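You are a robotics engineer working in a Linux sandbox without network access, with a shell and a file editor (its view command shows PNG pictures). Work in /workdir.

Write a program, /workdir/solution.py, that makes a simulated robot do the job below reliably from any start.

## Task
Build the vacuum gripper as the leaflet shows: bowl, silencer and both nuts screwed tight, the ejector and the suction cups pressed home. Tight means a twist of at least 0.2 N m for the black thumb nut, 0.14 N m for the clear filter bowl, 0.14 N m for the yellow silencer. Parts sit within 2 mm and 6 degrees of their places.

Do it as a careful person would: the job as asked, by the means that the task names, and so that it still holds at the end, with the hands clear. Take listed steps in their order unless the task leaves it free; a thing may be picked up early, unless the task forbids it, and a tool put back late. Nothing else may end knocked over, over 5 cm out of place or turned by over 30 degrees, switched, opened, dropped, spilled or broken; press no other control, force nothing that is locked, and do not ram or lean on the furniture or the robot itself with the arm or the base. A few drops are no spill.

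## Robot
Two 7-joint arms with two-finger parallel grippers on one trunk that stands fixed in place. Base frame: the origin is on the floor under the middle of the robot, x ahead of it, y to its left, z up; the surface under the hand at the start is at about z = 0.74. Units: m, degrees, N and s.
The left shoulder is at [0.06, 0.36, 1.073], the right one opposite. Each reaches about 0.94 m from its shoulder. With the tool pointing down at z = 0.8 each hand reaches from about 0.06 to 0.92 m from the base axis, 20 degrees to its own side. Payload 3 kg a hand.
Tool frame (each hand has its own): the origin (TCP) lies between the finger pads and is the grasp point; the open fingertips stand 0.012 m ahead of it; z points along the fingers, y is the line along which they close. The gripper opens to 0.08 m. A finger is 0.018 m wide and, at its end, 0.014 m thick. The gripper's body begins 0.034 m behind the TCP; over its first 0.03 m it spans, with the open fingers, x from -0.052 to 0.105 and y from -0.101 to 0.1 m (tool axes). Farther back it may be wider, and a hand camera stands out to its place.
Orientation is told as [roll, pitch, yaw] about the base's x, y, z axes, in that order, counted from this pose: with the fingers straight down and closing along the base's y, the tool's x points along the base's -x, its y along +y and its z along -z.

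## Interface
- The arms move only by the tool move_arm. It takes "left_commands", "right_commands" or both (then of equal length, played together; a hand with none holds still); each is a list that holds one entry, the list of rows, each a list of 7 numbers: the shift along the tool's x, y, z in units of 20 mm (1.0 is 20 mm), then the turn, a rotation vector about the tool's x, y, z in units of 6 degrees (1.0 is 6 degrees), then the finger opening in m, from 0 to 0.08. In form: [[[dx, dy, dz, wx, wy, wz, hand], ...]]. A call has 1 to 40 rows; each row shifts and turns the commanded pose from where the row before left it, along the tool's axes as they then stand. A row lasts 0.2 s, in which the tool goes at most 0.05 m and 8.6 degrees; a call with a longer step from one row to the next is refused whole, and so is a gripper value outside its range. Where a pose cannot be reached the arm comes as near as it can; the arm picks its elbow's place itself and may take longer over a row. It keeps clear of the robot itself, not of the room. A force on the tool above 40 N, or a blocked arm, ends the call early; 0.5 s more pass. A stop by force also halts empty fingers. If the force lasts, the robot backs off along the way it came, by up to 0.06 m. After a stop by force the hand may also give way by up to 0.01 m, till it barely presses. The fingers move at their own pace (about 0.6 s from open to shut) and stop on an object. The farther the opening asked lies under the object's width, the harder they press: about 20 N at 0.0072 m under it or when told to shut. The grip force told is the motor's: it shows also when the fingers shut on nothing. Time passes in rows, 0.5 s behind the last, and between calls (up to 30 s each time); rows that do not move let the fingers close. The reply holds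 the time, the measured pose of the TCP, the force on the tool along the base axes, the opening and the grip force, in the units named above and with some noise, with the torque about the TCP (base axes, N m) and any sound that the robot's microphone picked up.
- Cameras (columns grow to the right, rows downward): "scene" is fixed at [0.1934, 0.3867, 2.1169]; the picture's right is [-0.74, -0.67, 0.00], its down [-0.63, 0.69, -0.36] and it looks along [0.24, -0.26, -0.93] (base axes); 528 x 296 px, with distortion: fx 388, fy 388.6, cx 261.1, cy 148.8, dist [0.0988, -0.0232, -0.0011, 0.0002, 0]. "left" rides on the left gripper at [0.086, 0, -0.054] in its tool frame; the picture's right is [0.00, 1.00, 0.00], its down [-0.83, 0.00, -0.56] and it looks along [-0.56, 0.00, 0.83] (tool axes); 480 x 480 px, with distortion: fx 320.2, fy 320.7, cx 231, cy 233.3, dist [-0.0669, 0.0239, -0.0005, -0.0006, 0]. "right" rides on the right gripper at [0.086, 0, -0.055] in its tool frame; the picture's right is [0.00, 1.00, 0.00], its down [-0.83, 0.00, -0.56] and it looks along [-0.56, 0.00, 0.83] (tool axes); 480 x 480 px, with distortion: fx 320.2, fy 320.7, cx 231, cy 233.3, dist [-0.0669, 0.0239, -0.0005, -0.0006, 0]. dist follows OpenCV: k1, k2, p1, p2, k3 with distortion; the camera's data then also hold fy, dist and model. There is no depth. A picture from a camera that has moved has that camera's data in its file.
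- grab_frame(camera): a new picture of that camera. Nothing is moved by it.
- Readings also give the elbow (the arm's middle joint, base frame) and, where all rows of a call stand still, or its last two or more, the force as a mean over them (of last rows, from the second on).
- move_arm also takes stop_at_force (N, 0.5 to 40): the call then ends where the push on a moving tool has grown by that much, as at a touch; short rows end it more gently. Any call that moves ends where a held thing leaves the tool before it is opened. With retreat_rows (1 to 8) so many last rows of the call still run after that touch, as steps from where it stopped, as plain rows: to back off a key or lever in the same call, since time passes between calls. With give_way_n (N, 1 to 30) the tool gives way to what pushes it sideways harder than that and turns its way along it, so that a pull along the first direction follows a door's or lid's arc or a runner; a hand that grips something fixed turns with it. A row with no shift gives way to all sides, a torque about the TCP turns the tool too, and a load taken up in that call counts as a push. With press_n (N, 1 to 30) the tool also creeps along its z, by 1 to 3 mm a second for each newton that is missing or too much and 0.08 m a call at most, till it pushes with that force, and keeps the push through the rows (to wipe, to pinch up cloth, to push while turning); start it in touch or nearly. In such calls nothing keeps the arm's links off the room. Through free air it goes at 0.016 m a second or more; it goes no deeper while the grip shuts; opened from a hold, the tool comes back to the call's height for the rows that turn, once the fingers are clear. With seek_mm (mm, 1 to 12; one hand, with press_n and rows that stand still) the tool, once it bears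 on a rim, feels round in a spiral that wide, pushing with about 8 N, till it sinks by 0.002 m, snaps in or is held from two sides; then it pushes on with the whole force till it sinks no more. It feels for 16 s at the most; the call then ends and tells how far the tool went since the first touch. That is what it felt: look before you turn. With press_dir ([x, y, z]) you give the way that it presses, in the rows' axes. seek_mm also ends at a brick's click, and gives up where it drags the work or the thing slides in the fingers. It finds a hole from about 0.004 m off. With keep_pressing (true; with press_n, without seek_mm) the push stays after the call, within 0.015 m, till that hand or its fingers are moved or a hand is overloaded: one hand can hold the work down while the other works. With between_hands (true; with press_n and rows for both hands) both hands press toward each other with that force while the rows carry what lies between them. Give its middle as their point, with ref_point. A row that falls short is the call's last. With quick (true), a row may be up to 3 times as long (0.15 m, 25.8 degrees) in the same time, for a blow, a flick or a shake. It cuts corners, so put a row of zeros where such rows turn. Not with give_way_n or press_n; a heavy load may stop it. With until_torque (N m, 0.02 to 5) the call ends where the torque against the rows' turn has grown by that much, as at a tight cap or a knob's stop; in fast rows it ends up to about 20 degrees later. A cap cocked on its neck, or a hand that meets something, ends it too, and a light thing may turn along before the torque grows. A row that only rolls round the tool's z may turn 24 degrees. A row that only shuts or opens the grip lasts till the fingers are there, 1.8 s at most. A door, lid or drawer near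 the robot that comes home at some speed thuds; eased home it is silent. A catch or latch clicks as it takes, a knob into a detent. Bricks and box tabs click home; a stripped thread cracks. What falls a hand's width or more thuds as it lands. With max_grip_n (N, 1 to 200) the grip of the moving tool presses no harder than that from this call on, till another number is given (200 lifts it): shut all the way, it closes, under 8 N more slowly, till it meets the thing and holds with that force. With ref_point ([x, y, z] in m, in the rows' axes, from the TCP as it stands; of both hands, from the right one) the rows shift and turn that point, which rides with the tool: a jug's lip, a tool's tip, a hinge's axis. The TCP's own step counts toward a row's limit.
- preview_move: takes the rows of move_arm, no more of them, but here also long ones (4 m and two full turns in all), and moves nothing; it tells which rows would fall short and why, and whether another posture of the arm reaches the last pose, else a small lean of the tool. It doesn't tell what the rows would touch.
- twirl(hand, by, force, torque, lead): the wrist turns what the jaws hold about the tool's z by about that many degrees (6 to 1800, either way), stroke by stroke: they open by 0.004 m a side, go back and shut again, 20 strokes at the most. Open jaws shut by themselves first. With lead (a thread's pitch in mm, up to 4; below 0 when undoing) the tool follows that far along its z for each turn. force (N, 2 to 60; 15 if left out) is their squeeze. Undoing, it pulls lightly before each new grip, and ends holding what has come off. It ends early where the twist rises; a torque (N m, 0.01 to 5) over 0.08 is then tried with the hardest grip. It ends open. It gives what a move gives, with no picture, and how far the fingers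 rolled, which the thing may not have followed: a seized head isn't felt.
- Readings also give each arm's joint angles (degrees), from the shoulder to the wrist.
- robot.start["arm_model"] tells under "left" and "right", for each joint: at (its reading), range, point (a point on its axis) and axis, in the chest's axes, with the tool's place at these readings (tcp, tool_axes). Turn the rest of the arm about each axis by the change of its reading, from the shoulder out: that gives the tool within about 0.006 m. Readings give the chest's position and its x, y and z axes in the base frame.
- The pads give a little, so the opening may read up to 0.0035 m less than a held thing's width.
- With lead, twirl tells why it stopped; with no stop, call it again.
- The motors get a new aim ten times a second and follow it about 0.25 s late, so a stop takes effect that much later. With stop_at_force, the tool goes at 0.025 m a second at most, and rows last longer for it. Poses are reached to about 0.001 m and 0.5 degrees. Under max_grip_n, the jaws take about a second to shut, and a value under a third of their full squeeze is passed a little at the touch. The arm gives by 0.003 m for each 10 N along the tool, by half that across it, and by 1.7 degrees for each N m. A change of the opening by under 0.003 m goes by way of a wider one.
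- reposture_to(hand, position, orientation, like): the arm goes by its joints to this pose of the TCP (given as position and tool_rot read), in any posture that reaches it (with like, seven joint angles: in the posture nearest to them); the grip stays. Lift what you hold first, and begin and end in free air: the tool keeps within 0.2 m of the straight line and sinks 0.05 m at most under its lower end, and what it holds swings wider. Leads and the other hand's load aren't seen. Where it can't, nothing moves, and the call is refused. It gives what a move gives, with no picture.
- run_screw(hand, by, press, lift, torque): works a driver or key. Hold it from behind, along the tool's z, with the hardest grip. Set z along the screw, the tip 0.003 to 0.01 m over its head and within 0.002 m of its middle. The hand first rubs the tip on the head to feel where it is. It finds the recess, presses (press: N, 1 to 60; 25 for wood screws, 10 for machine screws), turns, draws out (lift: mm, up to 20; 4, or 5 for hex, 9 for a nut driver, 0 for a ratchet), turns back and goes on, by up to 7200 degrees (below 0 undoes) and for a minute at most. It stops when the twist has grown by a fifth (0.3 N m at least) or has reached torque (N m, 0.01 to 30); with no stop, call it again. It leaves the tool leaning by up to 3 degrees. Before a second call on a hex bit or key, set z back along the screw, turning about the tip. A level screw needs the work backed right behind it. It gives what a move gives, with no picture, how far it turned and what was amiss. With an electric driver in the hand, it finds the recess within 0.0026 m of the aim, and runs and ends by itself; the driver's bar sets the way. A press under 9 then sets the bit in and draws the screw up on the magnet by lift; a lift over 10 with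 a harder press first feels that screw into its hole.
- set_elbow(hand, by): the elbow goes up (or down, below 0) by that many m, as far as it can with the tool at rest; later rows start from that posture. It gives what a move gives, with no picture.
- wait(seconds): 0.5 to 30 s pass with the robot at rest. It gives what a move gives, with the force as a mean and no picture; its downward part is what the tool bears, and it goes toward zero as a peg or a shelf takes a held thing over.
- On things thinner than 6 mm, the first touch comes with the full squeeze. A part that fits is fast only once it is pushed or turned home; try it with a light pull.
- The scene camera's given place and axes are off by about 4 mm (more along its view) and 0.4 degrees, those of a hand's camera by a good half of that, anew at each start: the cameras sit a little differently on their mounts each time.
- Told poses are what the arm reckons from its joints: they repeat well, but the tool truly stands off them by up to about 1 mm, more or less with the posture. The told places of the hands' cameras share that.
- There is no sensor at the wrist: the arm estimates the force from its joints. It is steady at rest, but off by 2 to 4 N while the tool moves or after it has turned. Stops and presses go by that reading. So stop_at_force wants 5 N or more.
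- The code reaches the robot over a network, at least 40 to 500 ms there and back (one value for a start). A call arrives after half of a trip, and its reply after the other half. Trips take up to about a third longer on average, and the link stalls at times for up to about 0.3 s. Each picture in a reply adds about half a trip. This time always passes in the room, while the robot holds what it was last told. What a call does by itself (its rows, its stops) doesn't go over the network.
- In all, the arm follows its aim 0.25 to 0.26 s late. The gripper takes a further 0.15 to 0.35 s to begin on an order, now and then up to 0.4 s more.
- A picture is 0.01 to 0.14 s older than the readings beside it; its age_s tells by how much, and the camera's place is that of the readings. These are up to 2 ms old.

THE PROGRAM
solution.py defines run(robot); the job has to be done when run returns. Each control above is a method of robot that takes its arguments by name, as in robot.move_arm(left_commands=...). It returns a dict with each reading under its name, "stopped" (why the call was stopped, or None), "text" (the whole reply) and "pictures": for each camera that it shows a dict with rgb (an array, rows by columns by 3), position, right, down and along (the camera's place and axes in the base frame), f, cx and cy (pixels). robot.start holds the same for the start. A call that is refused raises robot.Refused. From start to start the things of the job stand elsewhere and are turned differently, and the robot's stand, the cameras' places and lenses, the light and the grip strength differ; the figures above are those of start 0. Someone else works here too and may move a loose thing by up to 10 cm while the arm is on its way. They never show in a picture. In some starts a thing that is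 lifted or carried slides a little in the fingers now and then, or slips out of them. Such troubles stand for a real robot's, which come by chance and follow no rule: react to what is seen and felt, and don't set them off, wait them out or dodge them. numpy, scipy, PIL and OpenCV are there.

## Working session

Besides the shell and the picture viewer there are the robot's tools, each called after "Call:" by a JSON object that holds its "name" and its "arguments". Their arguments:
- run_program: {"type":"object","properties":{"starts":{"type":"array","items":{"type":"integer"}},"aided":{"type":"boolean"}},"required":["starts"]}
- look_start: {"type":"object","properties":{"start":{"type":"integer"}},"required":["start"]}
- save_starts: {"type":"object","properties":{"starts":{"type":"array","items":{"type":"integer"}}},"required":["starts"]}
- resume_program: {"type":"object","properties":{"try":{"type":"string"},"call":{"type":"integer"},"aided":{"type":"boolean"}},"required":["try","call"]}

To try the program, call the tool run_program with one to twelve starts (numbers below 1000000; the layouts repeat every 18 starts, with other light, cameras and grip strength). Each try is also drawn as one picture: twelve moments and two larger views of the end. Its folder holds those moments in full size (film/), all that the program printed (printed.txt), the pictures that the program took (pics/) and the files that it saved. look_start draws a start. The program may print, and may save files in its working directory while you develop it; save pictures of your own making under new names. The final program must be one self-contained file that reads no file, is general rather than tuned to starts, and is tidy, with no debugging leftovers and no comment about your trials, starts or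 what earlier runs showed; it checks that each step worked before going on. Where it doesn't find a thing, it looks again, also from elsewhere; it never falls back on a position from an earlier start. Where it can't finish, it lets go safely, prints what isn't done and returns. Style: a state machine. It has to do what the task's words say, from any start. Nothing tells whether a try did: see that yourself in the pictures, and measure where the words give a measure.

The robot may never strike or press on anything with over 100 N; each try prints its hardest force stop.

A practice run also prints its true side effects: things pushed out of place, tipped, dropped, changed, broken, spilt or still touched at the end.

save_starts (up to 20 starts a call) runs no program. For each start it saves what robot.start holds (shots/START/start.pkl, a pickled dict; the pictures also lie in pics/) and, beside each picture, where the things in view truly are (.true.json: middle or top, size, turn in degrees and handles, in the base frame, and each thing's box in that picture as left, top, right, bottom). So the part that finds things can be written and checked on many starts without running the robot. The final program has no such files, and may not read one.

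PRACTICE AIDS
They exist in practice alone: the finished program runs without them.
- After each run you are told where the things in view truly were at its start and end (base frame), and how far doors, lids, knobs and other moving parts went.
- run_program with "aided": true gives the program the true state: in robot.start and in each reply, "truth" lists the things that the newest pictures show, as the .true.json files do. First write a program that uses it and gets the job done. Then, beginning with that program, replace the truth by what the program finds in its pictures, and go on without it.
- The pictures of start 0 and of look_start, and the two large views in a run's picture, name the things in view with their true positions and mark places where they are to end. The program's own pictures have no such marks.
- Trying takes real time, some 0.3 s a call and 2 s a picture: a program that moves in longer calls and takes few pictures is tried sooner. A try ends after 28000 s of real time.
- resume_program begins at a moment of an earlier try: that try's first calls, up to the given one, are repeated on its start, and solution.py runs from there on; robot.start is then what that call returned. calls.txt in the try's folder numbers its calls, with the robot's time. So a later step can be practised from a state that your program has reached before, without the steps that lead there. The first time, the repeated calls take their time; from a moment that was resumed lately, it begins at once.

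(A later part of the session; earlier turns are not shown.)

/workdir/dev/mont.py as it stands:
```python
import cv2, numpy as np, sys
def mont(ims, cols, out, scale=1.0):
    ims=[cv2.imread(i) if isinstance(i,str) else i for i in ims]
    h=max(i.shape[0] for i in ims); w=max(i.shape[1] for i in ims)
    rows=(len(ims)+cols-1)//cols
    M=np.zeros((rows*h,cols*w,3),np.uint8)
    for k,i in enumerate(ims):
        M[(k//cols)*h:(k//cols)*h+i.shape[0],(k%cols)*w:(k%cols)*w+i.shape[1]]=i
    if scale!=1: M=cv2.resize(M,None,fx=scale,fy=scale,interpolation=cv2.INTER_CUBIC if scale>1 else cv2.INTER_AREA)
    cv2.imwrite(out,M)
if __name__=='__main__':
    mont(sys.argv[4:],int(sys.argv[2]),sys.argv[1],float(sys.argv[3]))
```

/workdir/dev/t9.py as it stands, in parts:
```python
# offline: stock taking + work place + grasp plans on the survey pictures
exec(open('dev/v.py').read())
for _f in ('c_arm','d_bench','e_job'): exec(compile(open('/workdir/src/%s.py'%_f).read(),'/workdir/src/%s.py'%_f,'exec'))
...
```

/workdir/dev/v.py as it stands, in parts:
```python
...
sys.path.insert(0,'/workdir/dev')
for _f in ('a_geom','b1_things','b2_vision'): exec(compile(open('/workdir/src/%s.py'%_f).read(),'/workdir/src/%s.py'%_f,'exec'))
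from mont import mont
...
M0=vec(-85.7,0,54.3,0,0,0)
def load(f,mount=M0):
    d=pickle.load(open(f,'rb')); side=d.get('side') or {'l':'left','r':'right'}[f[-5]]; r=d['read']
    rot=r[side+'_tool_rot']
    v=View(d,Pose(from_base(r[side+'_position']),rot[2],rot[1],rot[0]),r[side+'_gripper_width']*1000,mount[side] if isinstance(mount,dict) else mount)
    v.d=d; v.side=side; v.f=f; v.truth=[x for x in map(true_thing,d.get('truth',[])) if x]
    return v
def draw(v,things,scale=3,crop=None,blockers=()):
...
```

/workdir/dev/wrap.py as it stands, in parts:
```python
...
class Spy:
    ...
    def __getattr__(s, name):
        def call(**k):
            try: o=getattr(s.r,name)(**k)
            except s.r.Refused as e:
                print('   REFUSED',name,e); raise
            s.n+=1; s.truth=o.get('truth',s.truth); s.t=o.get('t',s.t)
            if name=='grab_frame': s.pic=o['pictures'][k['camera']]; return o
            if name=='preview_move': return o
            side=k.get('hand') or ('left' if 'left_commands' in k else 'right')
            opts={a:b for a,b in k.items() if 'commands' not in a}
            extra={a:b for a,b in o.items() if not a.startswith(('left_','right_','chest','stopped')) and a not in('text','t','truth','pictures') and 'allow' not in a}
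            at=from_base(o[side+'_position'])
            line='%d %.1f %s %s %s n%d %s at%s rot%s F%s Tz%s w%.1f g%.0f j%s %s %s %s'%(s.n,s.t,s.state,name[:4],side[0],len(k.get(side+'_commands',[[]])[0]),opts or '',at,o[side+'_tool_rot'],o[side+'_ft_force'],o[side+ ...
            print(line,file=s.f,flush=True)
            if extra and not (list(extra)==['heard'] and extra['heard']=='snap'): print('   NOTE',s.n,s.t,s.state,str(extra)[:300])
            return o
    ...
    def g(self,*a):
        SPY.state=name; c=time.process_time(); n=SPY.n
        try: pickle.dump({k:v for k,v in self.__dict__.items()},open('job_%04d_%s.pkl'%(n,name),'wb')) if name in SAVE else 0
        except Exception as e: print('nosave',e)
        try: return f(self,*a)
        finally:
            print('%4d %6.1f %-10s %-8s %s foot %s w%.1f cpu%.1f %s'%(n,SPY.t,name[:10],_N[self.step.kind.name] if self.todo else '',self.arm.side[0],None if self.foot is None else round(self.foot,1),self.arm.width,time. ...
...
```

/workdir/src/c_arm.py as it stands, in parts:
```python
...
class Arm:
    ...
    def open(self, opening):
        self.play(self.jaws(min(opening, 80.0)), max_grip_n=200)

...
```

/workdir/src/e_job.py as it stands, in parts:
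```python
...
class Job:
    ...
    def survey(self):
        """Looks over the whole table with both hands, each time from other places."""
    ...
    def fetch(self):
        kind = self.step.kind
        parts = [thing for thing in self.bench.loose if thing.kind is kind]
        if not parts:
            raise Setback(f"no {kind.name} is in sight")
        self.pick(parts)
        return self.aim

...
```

```bash
cd /workdir; sed -i "s/and 'allow' not in a}/and 'allow' not in a and 'so far' not in a and name!='set_elbow'}/" dev/wrap.py; f(){ grep -v -E '^$|NOTE' runs/020_start$1/printed.txt; }; for s in 56 57; do f $s | grep -B3 -A5 "bowl is not" | cut -c1-150; done; echo; sed -n '/^9[3-9] /p;/^10[0-3] /p' runs/020_start55/calls.log | cut -c1-330; echo; sed -n '/^35[0-5] /p;/^28[6-9] /p;/^29[6-9] /p;/^30[0-6] /p' runs/020_start54/calls.log | cut -c1-300 | sed 's/stopped in row.*|/ST |/'; grep -B1 " set_" runs/020_start57/calls.log | grep -oE "(move|set_) .|j\[[^]]*\]" | paste - - - - | head -12
```

```text
  73  138.9 check      bowl     l foot 11.9 w6.3 cpu0.2 
        spot bowl L0.00 z-0.1 err [ 60.6 -16.3] 0
  79  147.0 fetch      bowl     r foot 11.9 w42.0 cpu0.1 | part-tcp[-60.4  16.7 -67.5] foot 0 yaw 134 tilt 0 body[421. 109.] 90
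Setback in fetch: the filter bowl is not where it was
  83  151.8 recover    bowl     r foot 11.9 w52.1 cpu0.0 | part-tcp[ -60.1   16.1 -122.2] foot 0 yaw 134 tilt 0 body[421. 109.] 90
  87  195.4 survey     bowl     r foot 11.9 w80.0 cpu1.4 | part-tcp[-165.7  145.8 -264.5] foot 0 yaw 134 tilt 0 body[421. 109.] 90
        spot bowl L0.91 z0.1 err [-1.   0.3] 0
 115  208.0 fetch      bowl     r foot 11.9 w25.4 cpu0.1 | part-tcp[  0.    0.6 -13.7] foot 0 yaw 134 tilt 0 body[421. 109.] 90
        spot body L0.77 z0.1 err [-0.4  0. ] 0
  74  134.2 check      bowl     r foot 12.2 w6.5 cpu0.2 
        spot bowl L0.00 z-0.2 err [ 57.2 -13.4] 0
  80  137.8 fetch      bowl     r foot 12.2 w42.2 cpu0.1 | part-tcp[-56.4  13.7 -66.4] foot 0 yaw -18 tilt 0 body[370.  13.] -90
Setback in fetch: the filter bowl is not where it was
  82  142.4 recover    bowl     r foot 12.2 w52.4 cpu0.0 | part-tcp[ -56.6   13.7 -121.4] foot 0 yaw -18 tilt 0 body[370.  13.] -90
  86  183.7 survey     bowl     r foot 12.2 w79.9 cpu1.3 | part-tcp[-232.2  179.5 -263.9] foot 0 yaw -18 tilt 0 body[370.  13.] -90
        spot bowl L0.91 z0.3 err [ 0.3 -0.1] 0
 114  197.7 fetch      bowl     r foot 12.2 w25.8 cpu0.1 | part-tcp[ -0.1  -0.2 -13.5] foot 0 yaw -18 tilt 0 body[370.  13.] -90
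        spot body L0.81 z-0.0 err [-0.2 -0.9] 0

93 165.9 insert move l n2  at[341.1  52.5 106.5] rot[-0.2, -0.4, -94.0] F[2.7, -0.9, 2.3] Tz-0.25 w25.7 g27 j[-14  10  57 152 -22  23 -30]   | part-tcp[ -0.1   1.5 -14.5] foot 74 yaw 23 tilt 0 body[340.  29.] -94
94 167.3 insert move l n4 {'stop_at_force': 8} at[340.9  52.5  95.3] rot[-0.2, -0.4, -94.0] F[-0.6, 1.4, 0.0] Tz0.14 w25.7 g27 j[-10  13  52 152 -27  22 -26]   | part-tcp[  0.1   0.5 -14.3] foot 63 yaw 23 tilt 0 body[340.  29.] -94
95 168.4 insert move l n2  at[340.9  52.7  95.3] rot[-0.2, -0.4, -94.0] F[-0.6, 0.3, -0.7] Tz0.19 w25.7 g27 j[-10  13  52 152 -27  22 -26]   | part-tcp[  0.1   1.3 -14.3] foot 63 yaw 23 tilt 0 body[340.  29.] -94
96 169.4 insert move l n2  at[341.1  51.5  95. ] rot[-0.2, -0.4, -94.0] F[-0.4, 0.5, -1.5] Tz0.28 w25.7 g27 j[-10  13  52 151 -27  22 -26]   | part-tcp[ -0.1   1.5 -14. ] foot 63 yaw 23 tilt 0 body[340.  29.] -94
97 170.4 insert move l n2  at[341.1  51.6  95. ] rot[-0.2, -0.4, -94.0] F[-1.2, 0.0, -1.0] Tz0.28 w25.7 g27 j[-10  13  52 151 -27  22 -26]   | part-tcp[ -0.1   1.4 -14. ] foot 63 yaw 23 tilt 0 body[340.  29.] -94
98 171.4 insert move l n2  at[342.3  51.7  95.1] rot[-0.2, -0.4, -94.0] F[-0.6, 1.4, 0.5] Tz0.22 w25.7 g27 j[-10  13  52 151 -27  22 -26]   | part-tcp[ -0.3   1.3 -14.1] foot 63 yaw 23 tilt 0 body[340.  29.] -94
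99 172.4 insert move l n2  at[341.   52.6  94.9] rot[-0.2, -0.4, -94.0] F[-0.8, 0.8, -0.3] Tz0.13 w25.7 g27 j[-10  13  52 152 -27  22 -26]   | part-tcp[  0.    1.4 -13.9] foot 63 yaw 23 tilt 0 body[340.  29.] -94
100 177.2 insert move l n22 {'stop_at_force': 8} at[341.5  52.5  66.6] rot[-0.1, -0.3, -94.0] F[-1.2, 2.1, -2.2] Tz0.08 w25.7 g27 j[ -2  18  42 150 -38  19 -18] {'stops so far': '1, the hardest at 40 N'} stopped in row 21 (left hand): the force on the tool passed its limit at 40 N (the readings are from after the stop); the comm
101 179.8 recover move l n10  at[410.7 -13.7  46.8] rot[0.0, -0.1, -72.2] F[-1.0, 1.4, 0.8] Tz0.05 w25.4 g26 j[  6  32  36 130 -42  28   4] {'stops so far': '1, the hardest at 40 N'}  | part-tcp[ -1.7   2.7 -14.8] foot 10 yaw 47 tilt 15 body[341.  47.] -91
102 182.4 recover move l n12 {'stop_at_force': 8} at[411.2 -13.9  35.4] rot[-0.1, -0.1, -72.2] F[-0.4, -1.2, 0.2] Tz-0.06 w25.4 g27 j[  7  34  34 130 -43  27   5] {'stops so far': '1, the hardest at 40 N'} stopped in row 10 (left hand): the force on the tool changed by as much as was asked; the commanded pose now lies on the row
103 183.7 recover move l n1 {'max_grip_n': 200} at[412.3 -13.6  35.2] rot[-0.1, -0.1, -72.2] F[-1.2, -0.5, 1.5] Tz-0.11 w35.4 g0 j[  7  34  34 130 -43  27   4] {'stops so far': '1, the hardest at 40 N'}  | part-tcp[ -4.3  10.6 -17.2] foot 0 yaw 48 tilt 0 body[341.  47.] -91

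286 582.3 fetch move r n2  at[ 507.8 -288.2   16.7] rot[-0.1, 0.0, 26.2] F[-0.3, -1.5, -1.5] Tz0.1 w44.4 g0 j[  2  25   4 143 -10  11  -9]   | part-tcp[ 0.2 -0.8 -4.7] foot 0 yaw 179 tilt 0 body[401.  70.] -90
287 583.7 fetch move r n2  at[ 509.1 -288.2   16.9] rot[-0.1, 0.0, 26.2] F[-0.5, -0.4, -2.0] Tz0.16 w44.4 g0 j[  2  25   4 143 -10  11  -9]   | part-tcp[-1.1 -0.8 -4.9] foot 0 yaw 179 tilt 0 body[401.  70.] -90
288 585.0 fetch move r n2  at[ 508.3 -289.3   16.8] rot[-0.1, 0.0, 26.2] F[-1.0, -0.4, -1.8] Tz0.07 w44.4 g0 j[  2  25   4 143 -10  11  -9]   | part-tcp[-0.3  0.3 -4.8] foot 0 yaw 179 tilt 0 body[401.  70.] -90
289 586.6 fetch move r n1 {'max_grip_n': 30} at[ 508.3 -289.2   16.7] rot[-0.1, 0.0, 26.2] F[-1.1, -0.3, -1.5] Tz0.11 w25.7 g33 j[  2  25   4 143 -10  11  -9]   | part-tcp[-0.3  0.2 -3.7] foot 0 yaw 179 tilt 3 body[401.  70.] -90
296 600.1 insert move r n2  at[340.4 145.8  75.7] rot[-0.1, -0.1, -29.8] F[0.7, 0.1, 0.0] Tz-0.09 w25.5 g33 j[ 41  30  18 120 -17  32 102]   | part-tcp[-0.4  0.2 -3.7] foot 59 yaw 123 tilt 3 body[401.  70.] -90
297 601.5 insert move r n2  at[341.2 146.6  76.9] rot[-0.1, -0.1, -29.8] F[-1.3, -0.5, -0.8] Tz-0.14 w25.5 g33 j[ 41  30  18 120 -17  32 102]   | part-tcp[-0.2 -0.6 -3.9] foot 60 yaw 123 tilt 3 body[401.  70.] -90
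298 602.8 insert move r n2  at[342.1 145.9  77.1] rot[-0.1, -0.1, -29.8] F[-0.5, 1.4, -0.9] Tz-0.05 w25.5 g34 j[ 41  30  18 120 -17  32 102]   | part-tcp[-0.1  0.1 -4.1] foot 60 yaw 123 tilt 3 body[401.  70.] -90
299 605.1 insert move r n7 {'stop_at_force': 8} at[341.4 145.5  68.2] rot[-0.1, -0.1, -29.8] F[1.4, -0.4, 2.7] Tz-0.02 w25.5 g33 j[ 42  31  17 120 -18  31 103]   | part-tcp[-0.4 -0.5 -4.2] foot 52 yaw 123 tilt 2 body[401.  70.] -90
300 606.3 press move r n1  at[341.2 145.2  66. ] rot[0.0, -0.1, -29.8] F[1.1, 0.4, 2.4] Tz-0.02 w25.5 g33 j[ 42  31  17 120 -18  31 103]   | part-tcp[-0.2 -0.2 -4. ] foot 49 yaw 123 tilt 2 body[401.  70.] -90
301 607.4 press move r n1  at[341.1 145.3  64.1] rot[-0.1, -0.1, -29.8] F[2.3, 0.3, 1.7] Tz-0.08 w25.5 g33 j[ 42  31  17 119 -18  30 103]   | part-tcp[-0.1 -0.3 -4.1] foot 47 yaw 123 tilt 2 body[401.  70.] -90
302 608.5 press move r n1  at[341.  145.2  61.6] rot[-0.1, -0.1, -29.8] F[0.9, -0.3, 1.8] Tz-0.03 w25.5 g33 j[ 42  32  17 119 -18  30 103]   | part-tcp[ 0.  -0.2 -3.6] foot 45 yaw 123 tilt 2 body[401.  70.] -90
303 609.7 press move r n1  at[340.7 145.7  60.2] rot[0.0, -0.1, -29.8] F[-0.8, -0.2, 4.2] Tz0.02 w25.5 g33 j[ 42  32  17 119 -18  30 103]   | part-tcp[ 0.3 -0.7 -4.2] foot 44 yaw 123 tilt 2 body[401.  70.] -90
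304 610.8 press move r n1  at[340.8 145.6  60.2] rot[-0.1, -0.1, -29.8] F[-0.8, -0.4, 4.3] Tz-0.01 w25.5 g33 j[ 42  32  17 119 -18  30 103]   | part-tcp[ 0.2 -0.6 -4.2] foot 44 yaw 123 tilt 2 body[401.  70.] -90
305 611.9 release move r n1  at[340.8 145.6  60.2] rot[-0.1, -0.1, -29.8] F[-1.0, -0.3, 4.5] Tz-0.03 w25.5 g33 j[ 42  32  17 119 -18  30 103]   | part-tcp[ 0.2 -0.6 -4.2] foot 44 yaw 123 tilt 2 body[401.  70.] -90
306 613.5 release move r n1 {'max_grip_n': 200} at[341.6 146.1  60.1] rot[-0.1, -0.1, -29.8] F[0.1, -1.3, 1.5] Tz0.01 w37.6 g0 j[ 42  32  17 119 -18  30 103]   | part-tcp[ 1.4 -1.1 -0.1] foot 48 yaw 121 tilt 0 body[401.  70.] -90
350 702.0 fetch move r n2  at[ 556.8 -125.9   17.6] rot[0.0, -0.3, 52.5] F[-0.5, 0.6, 0.6] Tz0.02 w43.7 g0 j[ 19  33   4 125  -6  21 -22]   | part-tcp[-62.8 -58.1  -5.6] foot -12 yaw -79 tilt 69 body[401.  70.] -90
351 703.4 fetch move r n2  at[ 556.8 -125.9   17.5] rot[0.0, -0.3, 52.5] F[-0.8, 0.7, 0.4] Tz0.0 w43.7 g0 j[ 19  33   4 125  -6  21 -22]   | part-tcp[-62.8 -58.1  -5.5] foot -12 yaw -79 tilt 69 body[401.  70.] -90
352 704.7 fetch move r n2  at[ 556.8 -127.2   16.3] rot[0.0, -0.3, 52.5] F[-0.5, 1.6, 0.0] Tz0.02 w43.7 g0 j[ 19  33   4 125  -6  21 -22]   | part-tcp[-62.8 -56.8  -4.3] foot -12 yaw -79 tilt 69 body[401.  70.] -90
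353 706.1 fetch move r n2  at[ 556.7 -127.2   17.6] rot[0.0, -0.3, 52.5] F[-0.1, 0.0, -1.3] Tz0.01 w43.7 g0 j[ 19  33   4 125  -6  21 -22]   | part-tcp[-62.7 -56.8  -5.6] foot -12 yaw -79 tilt 69 body[401.  70.] -90
354 707.5 fetch move r n2  at[ 556.9 -125.8   17.3] rot[0.0, -0.3, 52.5] F[-0.8, -0.3, -1.5] Tz0.01 w43.7 g0 j[ 19  33   4 125  -6  21 -22]   | part-tcp[-62.9 -58.2  -5.3] foot -12 yaw -79 tilt 69 body[401.  70.] -90
355 709.2 fetch move r n1 {'max_grip_n': 30} at[ 556.7 -125.8   16.5] rot[0.0, -0.3, 52.5] F[-1.5, 0.2, -2.0] Tz-0.14 w0.0 g26 j[ 19  33   4 125  -6  21 -22]   | part-tcp[-62.7 -58.2  -4.5] foot -12 yaw -79 tilt 69 body[401.  70.] -90
move r	j[  6 -49  -7 168  -5  60   4]	set_ r	j[  6 -48  -6 168  -6  60   4]
move l	j[-13 -46  -2 166  -1  59 -14]	set_ l	j[-13 -45  -2 166  -2  59 -14]
move r	j[  3 -48  -3 167  -2  60   2]	set_ r	j[  3 -48  -3 167  -2  60   2]
move l	j[-21 -45   5 166   4  59 -20]	set_ l	j[-21 -45   5 166   4  59 -20]
move r	j[ -9 -49   9 168   8  61  -7]	set_ r	j[ -9 -49   9 168   8  61  -7]
move l	j[-26 -46  10 166   9  59 -23]	set_ l	j[-26 -46  10 166   9  60 -23]
move r	j[-21 -52  22 167  19  63 -16]	set_ r	j[ -2 -49   2 168   2  60  -1]
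move l	j[-50 -54  35 165  30  66 -41]	set_ l	j[-29 -47  14 166  11  60 -25]
move r	j[ -3 -49   3 168   3  61  -2]	set_ r	j[ -3 -49   3 168   2  61  -2]
move l	j[-35 -48  20 165  17  61 -30]	set_ l	j[-30 -47  15 166  12  60 -26]
move r	j[ -8 -49   8 168   8  60  -6]	set_ r	j[ -8 -50   9 168   7  60  -6]
move l	j[-36 -48  21 166  17  61 -30]	set_ l	j[-31 -47  16 166  13  60 -26]
```

```bash
cd /workdir; sed -n '/^100 /p' runs/020_start55/calls.log | cut -c300-500; sed -n '/^8[5-9] /p;/^9[0-2] /p' runs/020_start55/calls.log | cut -c1-260; sed -n '/^34[3-9] /p' runs/020_start54/calls.log | cut -c1-300; cat > dev/ev.py <<'E'
# events per run: setbacks, wiggles, in-hand changes
import sys,re,glob,numpy as np
for d in sys.argv[1:]:
    print('==',d)
    L=[l.rstrip() for l in open(d+'/printed.txt') if l.strip()]
    for i,l in enumerate(L):
        if re.search('Setback|SKIP|not home|Trace|Error|REFUSED|Not done|is built|crack|thud',l): print('  ',L[i-1][:12],l[:150])
    print('   wiggles',' '.join(re.sub(r' +wiggle (\S+) at foot (\S+).*',r'\2/\1',l) for l in L if 'wiggle' in l))
    print('   checks',' '.join(l.split()[6 if 'foot' in l.split()[5] else 5] for l in L if re.match(r' *\d+ +[\d.]+ check',l)))
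    prev=None
    for l in open(d+'/calls.log'):
        m=re.search(r'rot\[(.*?)\].* w([\d.-]+) g(\d+).*part-tcp\[(.*?)\] foot (\S+) yaw (\S+) tilt (\d+)',l)
        if not m: prev=None; continue
        st=l.split()[2]; rot=eval(m[1]); w=float(m[2]); g=int(m[3]); p=np.array(m[4].split(),float)
        from scipy.spatial.transform import Rotation as R
        q=p@R.from_euler('xyz',rot,degrees=True).as_matrix(); cur=(q,int(m[7]),w,l.split()[4])
        if g>8 and st in('fetch','aim','insert','place_body','recover'):
            if prev and prev[3]==cur[3] and (np.linalg.norm(q-prev[0])>2 or abs(cur[1]-prev[1])>2 or abs(w-prev[2])>2): print('   INHAND',' '.join(l.split()[:6]),'w%.0f>%.0f'%(prev[2],w),(q-prev[0]).round(1),'tilt',prev[1],'>',cur[1],'foot',m[5])
            prev=cur
        else: prev=None
E
python dev/ev.py runs/020*
```

```text
 from after the stop); the commanded pose is now the me | part-tcp[ -0.5   1.5 -13.6] foot 35 yaw 23 tilt 0 body[339.  30.] -94
85 156.4 fetch move l n6 {'stop_at_force': 8} at[411.3 -13.2  31.8] rot[-0.1, -0.4, -72.2] F[0.8, -0.7, 0.1] Tz0.07 w42.4 g0 j[ 10  33  31 130 -41  25   3]   | part-tcp[ -0.3   0.2 -13.8] foot 0 yaw 45 tilt 0 body[340.  29.] -94
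86 157.5 fetch move l n2  at[411.2 -13.2  31.9] rot[-0.1, -0.4, -72.2] F[1.6, -0.4, 0.3] Tz0.13 w42.4 g0 j[ 10  33  31 130 -41  25   3]   | part-tcp[ -0.2   0.2 -13.9] foot 0 yaw 45 tilt 0 body[340.  29.] -94
87 158.5 fetch move l n2  at[411.2 -13.2  31.9] rot[-0.1, -0.4, -72.2] F[1.4, -0.4, 0.3] Tz0.11 w42.4 g0 j[ 10  33  31 130 -41  25   3]   | part-tcp[ -0.2   0.2 -13.9] foot 0 yaw 45 tilt 0 body[340.  29.] -94
88 159.5 fetch move l n2  at[412.1 -14.   32.1] rot[-0.1, -0.4, -72.2] F[-0.3, -1.4, -0.9] Tz-0.03 w42.4 g0 j[ 10  33  31 130 -41  25   3]   | part-tcp[ -1.1   1.  -14.1] foot 0 yaw 45 tilt 0 body[340.  29.] -94
89 160.6 fetch move l n2  at[412.  -13.3  32.1] rot[-0.1, -0.4, -72.2] F[-0.2, -0.9, 0.2] Tz-0.12 w42.4 g0 j[ 10  33  31 130 -41  25   3]   | part-tcp[ -1.    0.3 -14.1] foot 0 yaw 45 tilt 0 body[340.  29.] -94
90 161.6 fetch move l n1 {'max_grip_n': 30} at[412.  -13.3  32.1] rot[-0.1, -0.4, -72.2] F[-0.2, -0.3, 0.1] Tz-0.05 w25.7 g27 j[ 10  33  31 130 -41  25   3]   | part-tcp[ -1.    1.3 -14.1] foot 0 yaw 45 tilt 0 body[340.  29.] -94
91 164.6 aim move l n12  at[341.2  52.4 123.7] rot[-0.2, -0.4, -94.0] F[1.6, -0.7, -0.5] Tz-0.16 w25.7 g27 j[-20   5  65 153 -10  24 -39]   | part-tcp[ -0.2   1.6 -14.7] foot 91 yaw 23 tilt 0 body[340.  29.] -94
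344 689.8 survey move r n9  at[ 529.6 -283.3  282.4] rot[-0.2, 9.8, 0.3] F[2.2, 0.5, -1.5] Tz0.1 w79.7 g0 j[  8  -3   0 128   1  64   7]   | part-tcp[  27.4  156.3 -270.4] foot 0 yaw -106 tilt 0 body[401.  70.] -90
346 696.0 fetch move r n15  at[ 556.3 -125.4   85.3] rot[0.0, -0.3, 52.5] F[3.5, 2.5, 1.9] Tz0.17 w43.7 g0 j[ 18  23   6 127  -4  28 -23]   | part-tcp[  0.7  -1.6 -73.3] foot 0 yaw -106 tilt 0 body[401.  70.] -90
348 698.3 fetch move r n3  at[ 556.5 -125.3   44.6] rot[0.0, -0.3, 52.5] F[4.4, 0.9, 2.1] Tz0.24 w43.7 g0 j[ 19  29   5 126  -6  24 -23]   | part-tcp[-61.5 -57.7 -31.6] foot -10 yaw -66 tilt 78 body[401.  70.] -90
349 700.6 fetch move r n7 {'stop_at_force': 8} at[ 556.9 -125.8   17.6] rot[0.0, -0.3, 52.5] F[-0.6, 0.3, 1.1] Tz0.03 w43.7 g0 j[ 19  33   4 125  -6  21 -22]   | part-tcp[-62.9 -58.2  -5.6] foot -12 yaw -79 tilt 69 body[401.  70.] -90
== runs/020_start54
    307  626.0  Setback in check: the suction cup is not on the work
    345  709.2  Setback in fetch: the suction cup is not in the fingers
    387  776.8  Setback in fetch: the suction cup is not where it was
    389  783.4  SKIPPED suction cup
    421  842.2  Setback in fetch: the suction cup is not where it was
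    484  965.1  Setback in check: the suction cup is not on the work
    520 1031.0  Setback in fetch: the suction cup is not where it was
    522 1037.6  SKIPPED suction cup
    554 1097.6  Setback in fetch: the suction cup is not where it was
    588 1165.6  Setback in fetch: the suction cup is not where it was
    622 1232.0  Setback in fetch: the suction cup is not where it was
    624 1238.5  SKIPPED suction cup
    656 1298.6  Setback in fetch: the suction cup is not where it was
    690 1366.0  Setback in fetch: the suction cup is not where it was
    724 1432.8  Setback in fetch: the suction cup is not where it was
    726 1439.2  SKIPPED suction cup
      NOTE 764  The vacuum gripper is built.
   wiggles 37.3/1.0 36.4/1.0 32.6/1.0
   checks 12.2 35.3 12.3 35.1 30.6 30.6 46.4 46.1 43.3 43.0
   INHAND 207 425.6 aim move l n24 w20>20 [ 0.1 -0.3 -1.3] tilt 0 > 3 foot 86
== runs/020_start55
     92  177.2  Setback in insert: stopped in row 21 (left hand): the force on the tool passed its limit at 40 N (the readings are from after the stop); the commanded
    324  560.1  Setback in aim: there is no room or no reach for the next move
    368  636.5  Setback in aim: there is no room or no reach for the next move
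    412  711.6  Setback in aim: there is no room or no reach for the next move
    412  723.1  SKIPPED suction cup
    475  816.7  Setback in check: the suction cup is not on the work
    520  887.2  Setback in insert: the suction cup touched too early
    567  972.6  Setback in insert: the suction cup touched too early
    569  987.4  SKIPPED suction cup
    603 1035.9  Setback in fetch: the suction cup is not where it was
    668 1136.8  Setback in check: the suction cup is not on the work
    704 1190.1  Setback in fetch: the suction cup is not where it was
    706 1194.9  SKIPPED suction cup
    738 1243.3  Setback in fetch: the suction cup is not where it was
    772 1298.2  Setback in fetch: the suction cup is not where it was
    806 1353.8  Setback in fetch: the suction cup is not where it was
    808 1358.5  SKIPPED suction cup
      NOTE 845  The vacuum gripper is built.
   wiggles 35.9/1.0 51.5/1.0
   checks 12.4 35.1 12.8 34.8 31.0 31.4 46.8 47.2 43.5 43.0
   INHAND 101 179.8 recover move l n10 w26>25 [-1.6 -0.2 -1.2] tilt 0 > 15 foot 10
   INHAND 251 438.9 aim move l n33 w19>19 [-0.1 -4.   0.5] tilt 0 > 0 foot 91
   INHAND 300 524.7 aim move l n38 w24>24 [ 2.2 -3.9  0.4] tilt 0 > 0 foot 92
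== runs/020_start56
     79  147.0  Setback in fetch: the filter bowl is not where it was
    334  543.7  Setback in check: the suction cup is not on the work
    384  615.6  Setback in insert: the suction cup touched too early
    432  695.3  Setback in insert: the suction cup touched too early
    434  708.3  SKIPPED suction cup
    493  795.3  Setback in check: the suction cup is not on the work
    540  864.7  Setback in insert: the suction cup touched too early
    588  948.1  Setback in insert: the suction cup touched too early
    590  961.7  SKIPPED suction cup
    646 1046.8  Setback in check: the suction cup is not on the work
    656 1055.9  Setback in survey: stopped in row 21 (right hand): the arm was blocked (forearm on something outside); the commanded pose is now the measured one
    661 1061.6  Setback in survey: stopped in row 4 (right hand): the arm was blocked; the commanded pose is now the measured one
    662 1064.4  SKIPPED suction cup
    665 1066.1  Setback in survey: stopped in row 2 (right hand): the arm was blocked (forearm on something outside); the commanded pose is now the measured one
    669 1069.9  Setback in survey: stopped in row 2 (right hand): the arm was blocked (forearm on something outside); the commanded pose is now the measured one
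    674 1075.5  Setback in survey: stopped in row 4 (right hand): the arm was blocked (forearm on something outside); the commanded pose is now the measured one
    675 1078.3  SKIPPED suction cup
    678 1079.3  Setback in survey: stopped in row 2 (right hand): the arm was blocked (forearm on something outside); the commanded pose is now the measured one
    683 1085.0  Setback in survey: stopped in row 4 (right hand): the arm was blocked (forearm on something outside); the commanded pose is now the measured one
    688 1090.3  Setback in survey: stopped in row 5 (right hand): the arm was blocked; the commanded pose is now the measured one
    689 1092.7  Traceback (most recent call last):
     File "solu     if self.setbacks>=3 and self.placed: print('SKIPPED',self.step.kind.name); self.todo.pop(0); self.setbacks=0
              ~ IndexError: list index out of range
   wiggles 51.7/1.0
   checks 11.9 34.9 12.1 35.0 30.1 30.2 45.9 46.1 43.0 43.0 42.4
== runs/020_start57
     80  137.8  Setback in fetch: the filter bowl is not where it was
    278  457.2  Setback in fetch: row 19 (row 19: the arm would meet the other arm; short by 0.012 m and 2.0 degrees)
    312  510.7  Setback in fetch: row 19 (row 19: the arm would meet the other arm; short by 0.01 m and 1.0 degrees)
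    344  563.2  Setback in fetch: row 21 (row 21: the arm would meet the other arm; short by 0.012 m and 2.0 degrees)
    345  565.7  SKIPPED thumb nut
    402  650.5  Setback in check: the suction cup is not on the work
    450  717.1  Setback in insert: the suction cup touched too early
    494  791.7  Setback in insert: the suction cup touched too early
    496  804.8  SKIPPED suction cup
    555  888.8  Setback in check: the suction cup is not on the work
    602  961.7  Setback in insert: the suction cup touched too early
    650 1046.9  Setback in insert: the suction cup touched too early
    652 1062.5  SKIPPED suction cup
    712 1146.1  Setback in check: the suction cup is not on the work
    763 1221.5  Setback in insert: the suction cup touched too early
    811 1311.7  Setback in insert: the suction cup touched too early
    813 1328.2  SKIPPED suction cup
    871 1410.7  Setback in check: the suction cup is not on the work
    909 1458.5  Setback in fetch: there is no room or no reach for the next move
    940 1504.5  Setback in fetch: there is no room or no reach for the next move
    940 1508.8  SKIPPED suction cup
      NOTE 977  The vacuum gripper is built.
   wiggles 
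   checks 12.2 34.9 11.9 35.5 30.2 30.1 46.1 43.4 42.2 43.0 39.2
   INHAND 762 1219.1 aim move l n34 w26>26 [ 0.1  2.1 -0.4] tilt 2 > 1 foot 93
```

```bash
cd /workdir; cat > dev/cl.sh <<'E'
# cl.sh run from to : compact call log
awk -v a=$2 -v b=$3 '$1>=a && $1<=b' runs/$1/calls.log | sed -E "s/ j\[[^]]*\]//; s/\{'stops so far[^}]*\}//; s/stopped in row ([0-9]+) \([a-z ]*\): (.{0,40})[^|]*/ST\1 \2 /; s/'stop_at_force'/saf/; s/'max_grip_n'/mg/; s/ move / /; s/ +/ /g; s/part-tcp//; s/the force on the tool //" | cut -c1-${4:-200}
E
for s in 54 55 56 57; do echo == $s; grep -E "heard" runs/020_start$s/calls.log | sed -E "s/ j\[[^]]*\]//; s/ +/ /g; s/rot\[[^]]*\]//" | cut -c1-200; done; sh dev/cl.sh 020_start56 325 340; sh dev/cl.sh 020_start54 308 313;  sh dev/cl.sh 020_start55 250 254
```

```text
== 54
127 263.0 press move r n1 at[401.3 47. 55.8]  F[1.7, 0.2, 9.1] Tz-0.02 w11.1 g33 {'heard': 'snap'} | part-tcp[ -0.3 0. -19.8] foot 12 yaw 129 tilt 0 body[401. 71.] -90
== 55
177 305.7 press move l n1 at[340.1 20.6 55.2]  F[0.3, -3.4, 7.7] Tz0.03 w11.1 g27 {'heard': 'snap', 'stops so far': '1, the hardest at 40 N'} | part-tcp[ 0.9 3.4 -18.2] foot 12 yaw 33 tilt 1 body[341.
522 887.2 insert move r n4 {'stop_at_force': 8} at[399.9 125. 84.1]  F[-1.2, -0.7, 1.5] Tz-0.25 w25.7 g27 {'heard': 'snap', 'stops so far': '1, the hardest at 40 N'} stopped in row 4 (right hand): the
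== 56
163 270.5 press move l n1 at[419.9 134. 56.1]  F[-0.3, 0.5, 9.1] Tz0.12 w10.9 g31 {'heard': 'snap'} | part-tcp[ 0.1 0. -20.1] foot 12 yaw 175 tilt 0 body[421. 110.] 90
434 695.3 insert move r n4 {'stop_at_force': 8} at[478.4 33.8 82. ]  F[1.2, 0.1, 1.2] Tz-0.01 w25.4 g31 {'heard': 'snap'} stopped in row 4 (right hand): the force on the tool changed by as much as was
542 864.7 insert move r n4 {'stop_at_force': 8} at[357.6 36.3 86.2]  F[-1.2, 0.6, 2.0] Tz-0.12 w25.4 g31 {'heard': 'snap'} stopped in row 3 (right hand): the force on the tool changed by as much as wa
== 57
167 261.1 press move r n1 at[369.4 -11.8 55.6]  F[1.6, 0.6, 10.1] Tz-0.01 w10.9 g29 {'heard': 'snap'} | part-tcp[ -0.4 -0.2 -19.6] foot 12 yaw -68 tilt 0 body[370. 12.] -90
452 717.1 insert move r n4 {'stop_at_force': 8} at[309.5 87.9 82. ]  F[-2.1, 2.1, 2.5] Tz0.01 w25.5 g27 {'heard': 'snap'} stopped in row 4 (right hand): the force on the tool changed by as much as was
765 1221.5 insert move l n4 {'stop_at_force': 8} at[310.4 -63.4 84.6]  F[0.7, -0.4, -0.5] Tz-0.05 w25.8 g28 {'heard': 'snap'} stopped in row 3 (left hand): the force on the tool changed by as much as 
325 525.8 insert r n2 at[479. 34.7 77. ] rot[0.1, 0.0, 105.2] F[-0.3, 1.0, 1.0] Tz-0.01 w25.6 g31 | [ 0. 0.3 -4. ] foot 61 yaw 30 tilt 0 body[420. 110.] 90
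326 527.8 insert r n7 {saf: 8} at[478.8 34.5 66.9] rot[0.1, 0.0, 105.2] F[0.4, -0.6, -0.8] Tz0.1 w25.6 g31 | [ 0.2 -0.5 -4.9] foot 50 yaw 30 tilt 0 body[420. 110.] 90
327 528.6 press r n1 at[478.7 34.4 65.1] rot[0.1, 0.0, 105.2] F[0.3, -1.2, -1.0] Tz0.03 w25.6 g31 | [ 0.3 -0.4 -4.1] foot 48 yaw 30 tilt 0 body[420. 110.] 90
328 529.4 press r n1 at[479.1 34.4 63.4] rot[0.1, 0.0, 105.2] F[0.6, -0.6, 0.7] Tz0.08 w25.6 g31 | [-0.1 -0.4 -4.4] foot 47 yaw 30 tilt 0 body[420. 110.] 90
329 530.2 press r n1 at[479.2 34.5 61.7] rot[0.1, 0.0, 105.2] F[1.1, -1.4, 0.3] Tz0.05 w25.6 g31 | [-0.2 -0.5 -4.7] foot 45 yaw 30 tilt 0 body[420. 110.] 90
330 531.0 press r n1 at[479.6 34.3 60.5] rot[0.1, 0.0, 105.2] F[3.4, -0.8, 1.6] Tz0.01 w25.6 g31 | [ 0.4 -0.3 -4.5] foot 44 yaw 30 tilt 0 body[420. 110.] 90
331 531.8 press r n1 at[479.5 34.9 60.6] rot[0.2, 0.0, 105.2] F[1.9, -1.9, 0.6] Tz-0.04 w25.6 g31 | [ 0.5 0.1 -4.6] foot 44 yaw 30 tilt 0 body[420. 110.] 90
332 532.6 release r n1 at[479.5 35. 60.7] rot[0.2, 0.0, 105.2] F[1.4, -2.1, 0.6] Tz-0.03 w25.6 g31 | [ 0.5 0. -4.7] foot 44 yaw 30 tilt 0 body[420. 110.] 90
333 533.8 release r n1 {mg: 200} at[479.4 35. 60.6] rot[0.2, 0.0, 105.2] F[0.9, -1.7, -1.3] Tz-0.06 w36.5 g0 | [-1.4 -1. -0.6] foot 48 yaw 31 tilt 0 body[420. 110.] 90
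334 535.2 release r n4 at[478.4 34.8 104.7] rot[0.1, 0.0, 105.3] F[0.5, -0.7, -1.7] Tz-0.17 w36.5 g0 | [ -0.4 -0.8 -44.7] foot 48 yaw 31 tilt 0 body[420. 110.] 90
335 537.4 check r n8 at[479.5 35.1 114.5] rot[0.0, 0.0, 105.2] F[0.3, -1.2, -1.6] Tz-0.03 w36.5 g0 | [ -1.5 -1.1 -54.5] foot 48 yaw 31 tilt 0 body[420. 110.] 90
337 538.8 check r n1 {mg: 200} at[479.5 35.1 114.6] rot[0.0, 0.0, 105.2] F[0.1, -1.2, -1.3] Tz-0.02 w13.7 g0 | [ -1.5 -1.1 -54.6] foot 48 yaw 31 tilt 0 body[420. 110.] 90
338 539.8 check r n2 at[479.2 34.5 96.4] rot[0.0, 0.0, 105.2] F[0.3, -0.8, -0.6] Tz-0.16 w13.7 g0 | [ -1.2 -0.5 -36.4] foot 48 yaw 31 tilt 0 body[420. 110.] 90
339 542.9 check r n11 {saf: 8} at[480.3 34.9 78.7] rot[0.1, 0.0, 105.2] F[0.7, -0.6, 0.9] Tz0.01 w13.4 g0 ST11 changed by as much | [ -0.3 -0.9 -24.7] foot 42 yaw 31 tilt 1 body[420. 110.] 90
340 543.7 check r n1 at[478.4 34.6 86.1] rot[0.0, 0.0, 105.2] F[-0.2, -0.9, -1.1] Tz-0.18 w13.7 g0 | [ -0.4 -0.6 -26.1] foot 48 yaw 31 tilt 0 body[420. 110.] 90
308 617.8 check r n8 at[340.9 145.6 114.7] rot[-0.1, -0.1, -29.8] F[0.9, -0.1, 0.3] Tz-0.13 w37.6 g0 | [ 2.1 -0.6 -54.7] foot 48 yaw 121 tilt 0 body[401. 70.] -90
310 620.2 check r n1 {mg: 200} at[340.9 145.6 114.8] rot[-0.1, -0.1, -29.8] F[1.3, 0.1, 0.6] Tz-0.09 w14.5 g0 | [ 2.1 -0.6 -54.8] foot 48 yaw 121 tilt 0 body[401. 70.] -90
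311 621.5 check r n2 at[340.8 145.3 97. ] rot[-0.1, -0.1, -29.8] F[-0.1, -0.8, 1.4] Tz-0.13 w14.5 g0 | [ 2.2 -0.3 -37. ] foot 48 yaw 121 tilt 0 body[401. 70.] -90
312 624.8 check r n11 {saf: 8} at[339.9 145.5 79. ] rot[0.0, -0.1, -29.8] F[-0.6, 1.0, 2.5] Tz0.04 w14.5 g0 ST11 changed by as much | [ 1.1 0.5 -24. ] foot 43 yaw 121 tilt 0 body[401. 70.] -90
313 626.0 check r n1 at[340.6 144.6 86.1] rot[-0.1, -0.1, -29.8] F[0.4, 0.0, -2.4] Tz0.09 w14.5 g0 | [ 2.4 0.4 -26.1] foot 48 yaw 121 tilt 0 body[401. 70.] -90
250 431.6 fetch l n1 {mg: 30} at[791.9 223.6 14.3] rot[0.2, 0.0, -2.9] F[0.8, -0.7, -1.2] Tz0.0 w19.4 g26 | [-35.9 4.4 -1.3] foot 0 yaw -92 tilt 0 body[341. 47.] -91
251 438.9 aim l n33 at[302.8 -30. 105.7] rot[0.0, 0.1, 179.3] F[5.9, -1.0, -3.3] Tz-0.37 w19.4 g28 | [36.2 1. -0.7] foot 91 yaw 90 tilt 0 body[341. 47.] -91
253 440.3 insert l n3 at[302.9 -30.1 80.4] rot[0.0, 0.0, 178.8] F[6.1, -0.8, -3.4] Tz-0.51 w19.4 g26 | [37.1 1.1 -0.4] foot 66 yaw 89 tilt 0 body[341. 47.] -91
254 441.8 insert l n4 {saf: 8} at[303.2 -30. 70. ] rot[0.0, 0.0, 178.8] F[0.5, 1.0, -1.1] Tz0.05 w19.4 g27 | [36.8 1. -1. ] foot 56 yaw 89 tilt 0 body[341. 47.] -91
```

```bash
cd /workdir; python - <<'E'
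p='dev/v.py'; s=open(p).read()
s=s.replace("('a_geom','b1_things','b2_vision')","('a_geom','b1_things','b2_vision','c_arm','d_bench','e_job')")
s=s.replace("def load(f,mount=M0):","def load(f,mount=None):").replace("    rot=r[side+'_tool_rot']\n","    rot=r[side+'_tool_rot']\n    if mount is None: mount=d.get('mount',M0)\n    if d['rgb'].ndim<3: d['rgb']=cv2.imdecode(d['rgb'],1)\n")
open(p,'w').write(s)
E
cat > dev/moved.py <<'E'
# things that changed place without being the held part
import sys,glob,pickle,numpy as np
for d in sys.argv[1:]:
    known=[]; print('==',d)
    for f in sorted(glob.glob(d+'/v*.pkl')):
        D=pickle.load(open(f,'rb')); n=int(f.split('/')[-1][1:5])
        for t in D['truth']:
            c=np.array(t['centre'])
            if t['foot_top_z'][0]>0.7495 or 'leaf' in t['name']: continue
            if not any(u['name']==t['name'] and np.linalg.norm(c-u['centre'])<.008 for u in known):
                if n>30: print('  ',f.split('/')[-1],'step',D['step'],t['name'],t['centre'],'yaw',t['yaw'],'tilt',t['tilt'])
                known.append(t)
E
python dev/moved.py runs/020*; python - <<'E'
exec(open('dev/v.py').read())
fs=['runs/020_start54/v0347_fetch.pkl','runs/020_start54/v0389_fetch.pkl']+[f for f in sorted(glob.glob('runs/020_start55/v06*fetch.pkl'))][:1]+sorted(glob.glob('runs/020_start57/v09*survey.pkl'))[-6:-3]
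mont([load(f).d['rgb'][...,::-1] for f in fs],3,'view/a.png')
E
```

```text
== runs/020_start54
   v0045_calibrate_cameras.pkl step 0 silver gripper body [0.401, 0.07, 0.766] yaw -90.0 tilt 0
   v0363_survey.pkl step 8 blue suction cup [0.494, -0.184, 0.752] yaw -79.0 tilt 69
== runs/020_start55
   v0042_calibrate_cameras.pkl step 0 silver gripper body [0.34, 0.03, 0.766] yaw -94.0 tilt 0
   v0108_survey.pkl step 1 silver gripper body [0.341, 0.047, 0.766] yaw -91.0 tilt 0
   v0108_survey.pkl step 1 clear filter bowl [0.408, -0.003, 0.758] yaw 48.0 tilt 0
   v0605_fetch.pkl step 10 blue suction cup [0.53, -0.102, 0.752] yaw -149.0 tilt 69
== runs/020_start56
   v0043_calibrate_cameras.pkl step 0 silver gripper body [0.421, 0.11, 0.766] yaw 90.0 tilt 0
   v0083_fetch.pkl step 1 clear filter bowl [0.365, -0.138, 0.758] yaw 134.0 tilt 0
== runs/020_start57
   v0045_calibrate_cameras.pkl step 0 silver gripper body [0.37, 0.013, 0.766] yaw -90.0 tilt 0
   v0082_fetch.pkl step 1 clear filter bowl [0.298, -0.105, 0.758] yaw -18.0 tilt 0
   v0873_check.pkl step 11 blue suction cup [0.438, -0.044, 0.755] yaw -59.0 tilt 168
```

View /workdir/view/a.png

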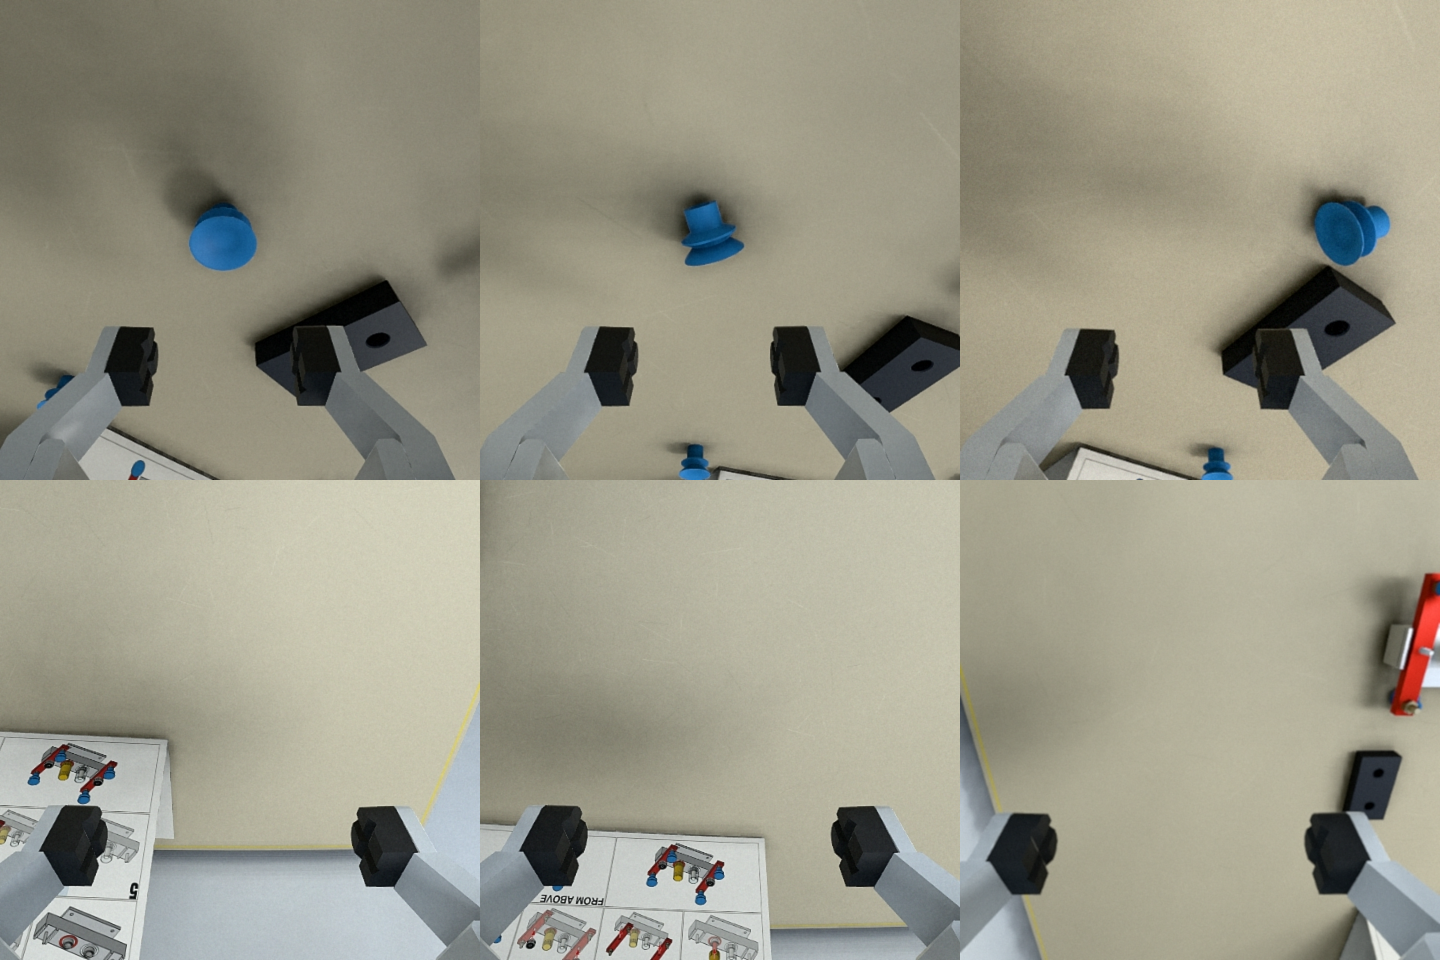

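```bash
cd /workdir; awk '$1>=610 && $1<=662' runs/020_start56/calls.log | sed -E 's/ +/ /g; s/F\[.*j\[/j[/; s/\|.*//' | grep " r n" | cut -c1-140 | awk 'NR%2==0 || NR>30'; python - <<'E'
import re,numpy as np,glob
for d in sorted(glob.glob('/workdir/runs/020*')):
    J={'l':[],'r':[]}
    for l in open(d+'/calls.log'):
        J[l.split()[4]].append(np.array(re.search(r' j\[(.*?)\]',l)[1].split(),float))
    for k in J: print(d[-7:],k,np.min(J[k],0),np.max(J[k],0))
E
```

```text
615 994.8 survey move r n12 at[387.9 6.6 277.1] rot[-0.1, 11.9, -0.1] j[ -1 -2 46 127 11 63 39] 
619 1000.3 survey move r n10 at[656.9 5.7 287.2] rot[-0.3, 5.0, -0.4] j[ 5 37 34 77 -18 76 41] 
623 1006.1 survey move r n9 at[ 530.1 -284.3 281.8] rot[-0.2, 9.9, -0.1] j[-24 -4 32 128 3 64 6] 
627 1012.0 fetch move r n3 at[ 800.2 -163.7 43.3] rot[0.0, 0.0, 37.9] j[ 0 65 25 62 -28 57 -11] 
629 1015.0 fetch move r n2 at[ 800.5 -164.1 17.2] rot[0.0, 0.0, 37.9] j[ 0 68 24 60 -28 56 -11] 
631 1017.8 fetch move r n1 {'max_grip_n': 30} at[ 799.2 -162.5 16.8] rot[0.0, 0.0, 38.3] j[ 0 68 25 61 -28 55 -11] 
634 1026.3 insert move r n2 at[480.7 187.3 86. ] rot[0.2, 0.1, -149.9] j[ 9 62 56 89 -57 61 -128] 
636 1028.7 insert move r n2 at[481.3 186.9 75.5] rot[0.2, 0.0, -150.0] j[ 10 62 55 88 -57 60 -128] 
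638 1031.5 insert move r n6 {'stop_at_force': 8} at[480.8 186.8 67.6] rot[0.2, 0.0, -150.0] j[ 10 63 54 88 -58 59 -128] 
640 1033.0 press move r n1 at[480.1 186.8 63.5] rot[0.2, 0.0, -150.0] j[ 10 63 54 88 -58 59 -128] 
642 1034.6 press move r n1 at[480.1 186.8 59.9] rot[0.2, 0.0, -150.0] j[ 10 64 54 88 -58 59 -128] 
644 1036.2 release move r n1 at[480.1 186.8 59.9] rot[0.2, 0.0, -150.0] j[ 10 64 54 88 -58 59 -128] 
646 1038.8 release move r n4 at[480.2 186.8 105. ] rot[0.2, 0.1, -149.6] j[ 9 60 56 89 -55 61 -129] 
649 1042.2 check move r n1 {'max_grip_n': 200} at[480.3 186.6 114.4] rot[0.2, 0.0, -149.6] j[ 8 59 58 89 -55 63 -129] 
651 1046.0 check move r n11 {'stop_at_force': 8} at[480.5 187.4 78.1] rot[0.2, 0.1, -149.6] j[ 10 62 55 89 -57 60 -128] 
652 1046.8 check move r n1 at[479.1 187.2 82.4] rot[0.2, 0.0, -149.6] j[ 9 61 55 89 -56 60 -128] 
653 1048.0 recover move r n1 {'max_grip_n': 200} at[479.2 187.1 82.6] rot[0.2, 0.0, -149.6] j[ 9 61 55 89 -56 60 -128] 
654 1049.6 recover move r n5 at[479.5 186.6 139.1] rot[0.2, 0.0, -149.6] j[ 8 57 58 90 -53 64 -130] 
657 1055.9 survey move r n31 at[ 386.7 -167.4 230.9] rot[-0.2, 0.1, 73.5] j[-98 33 126 155 -34 51 -17] {'the right forearm leant on somethin
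658 1057.1 recover move r n1 {'max_grip_n': 200} at[ 386.5 -167.6 230.8] rot[-0.2, 0.2, 73.3] j[-98 32 126 155 -34 51 -17] {'the right forea
659 1057.9 recover move r n1 at[ 386.5 -167.6 230.8] rot[-0.2, 0.2, 73.3] j[-98 32 126 155 -34 51 -17] {'the right forearm leant on somethin
662 1061.6 survey move r n14 at[ 385.6 -170.4 230.8] rot[-0.2, 0.4, 72.6] j[-101 31 129 155 -32 50 -18] {'the right forearm leant on somethi
start54 l [-163.  -46.   -5.   89.  -78.    9. -145.] [ 32.  67. 147. 169.  29.  79.  62.]
start54 r [-35. -57.  -9.  66. -32.  11. -92.] [ 42.  46.  53. 168.  32.  79. 103.]
start55 l [-141.  -71.  -17.   57.  -46.    6. -205.] [ 38.  66. 153. 166.  65.  84. 111.]
start55 r [ -28.  -53.   -5.   66.  -47.   17. -128.] [ 26.  43.  51. 168.  22.  80.  41.]
start56 l [ -49.  -53.   -4.   89.  -42.   11. -114.] [ 22.  54.  69. 166.  29.  73. 108.]
start56 r [-120.  -56.   -3.   60.  -58.    8. -130.] [ 25.  68. 143. 168.  30.  79.  41.]
start57 l [-134.  -60.  -10.   85.  -45.    8. -153.] [ 70.  53. 145. 166.  69.  73.  87.]
start57 r [ -41.  -61.   -7.   66.  -53.    7. -130.] [ 43.  49.  63. 168.  37.  80. 109.]
```

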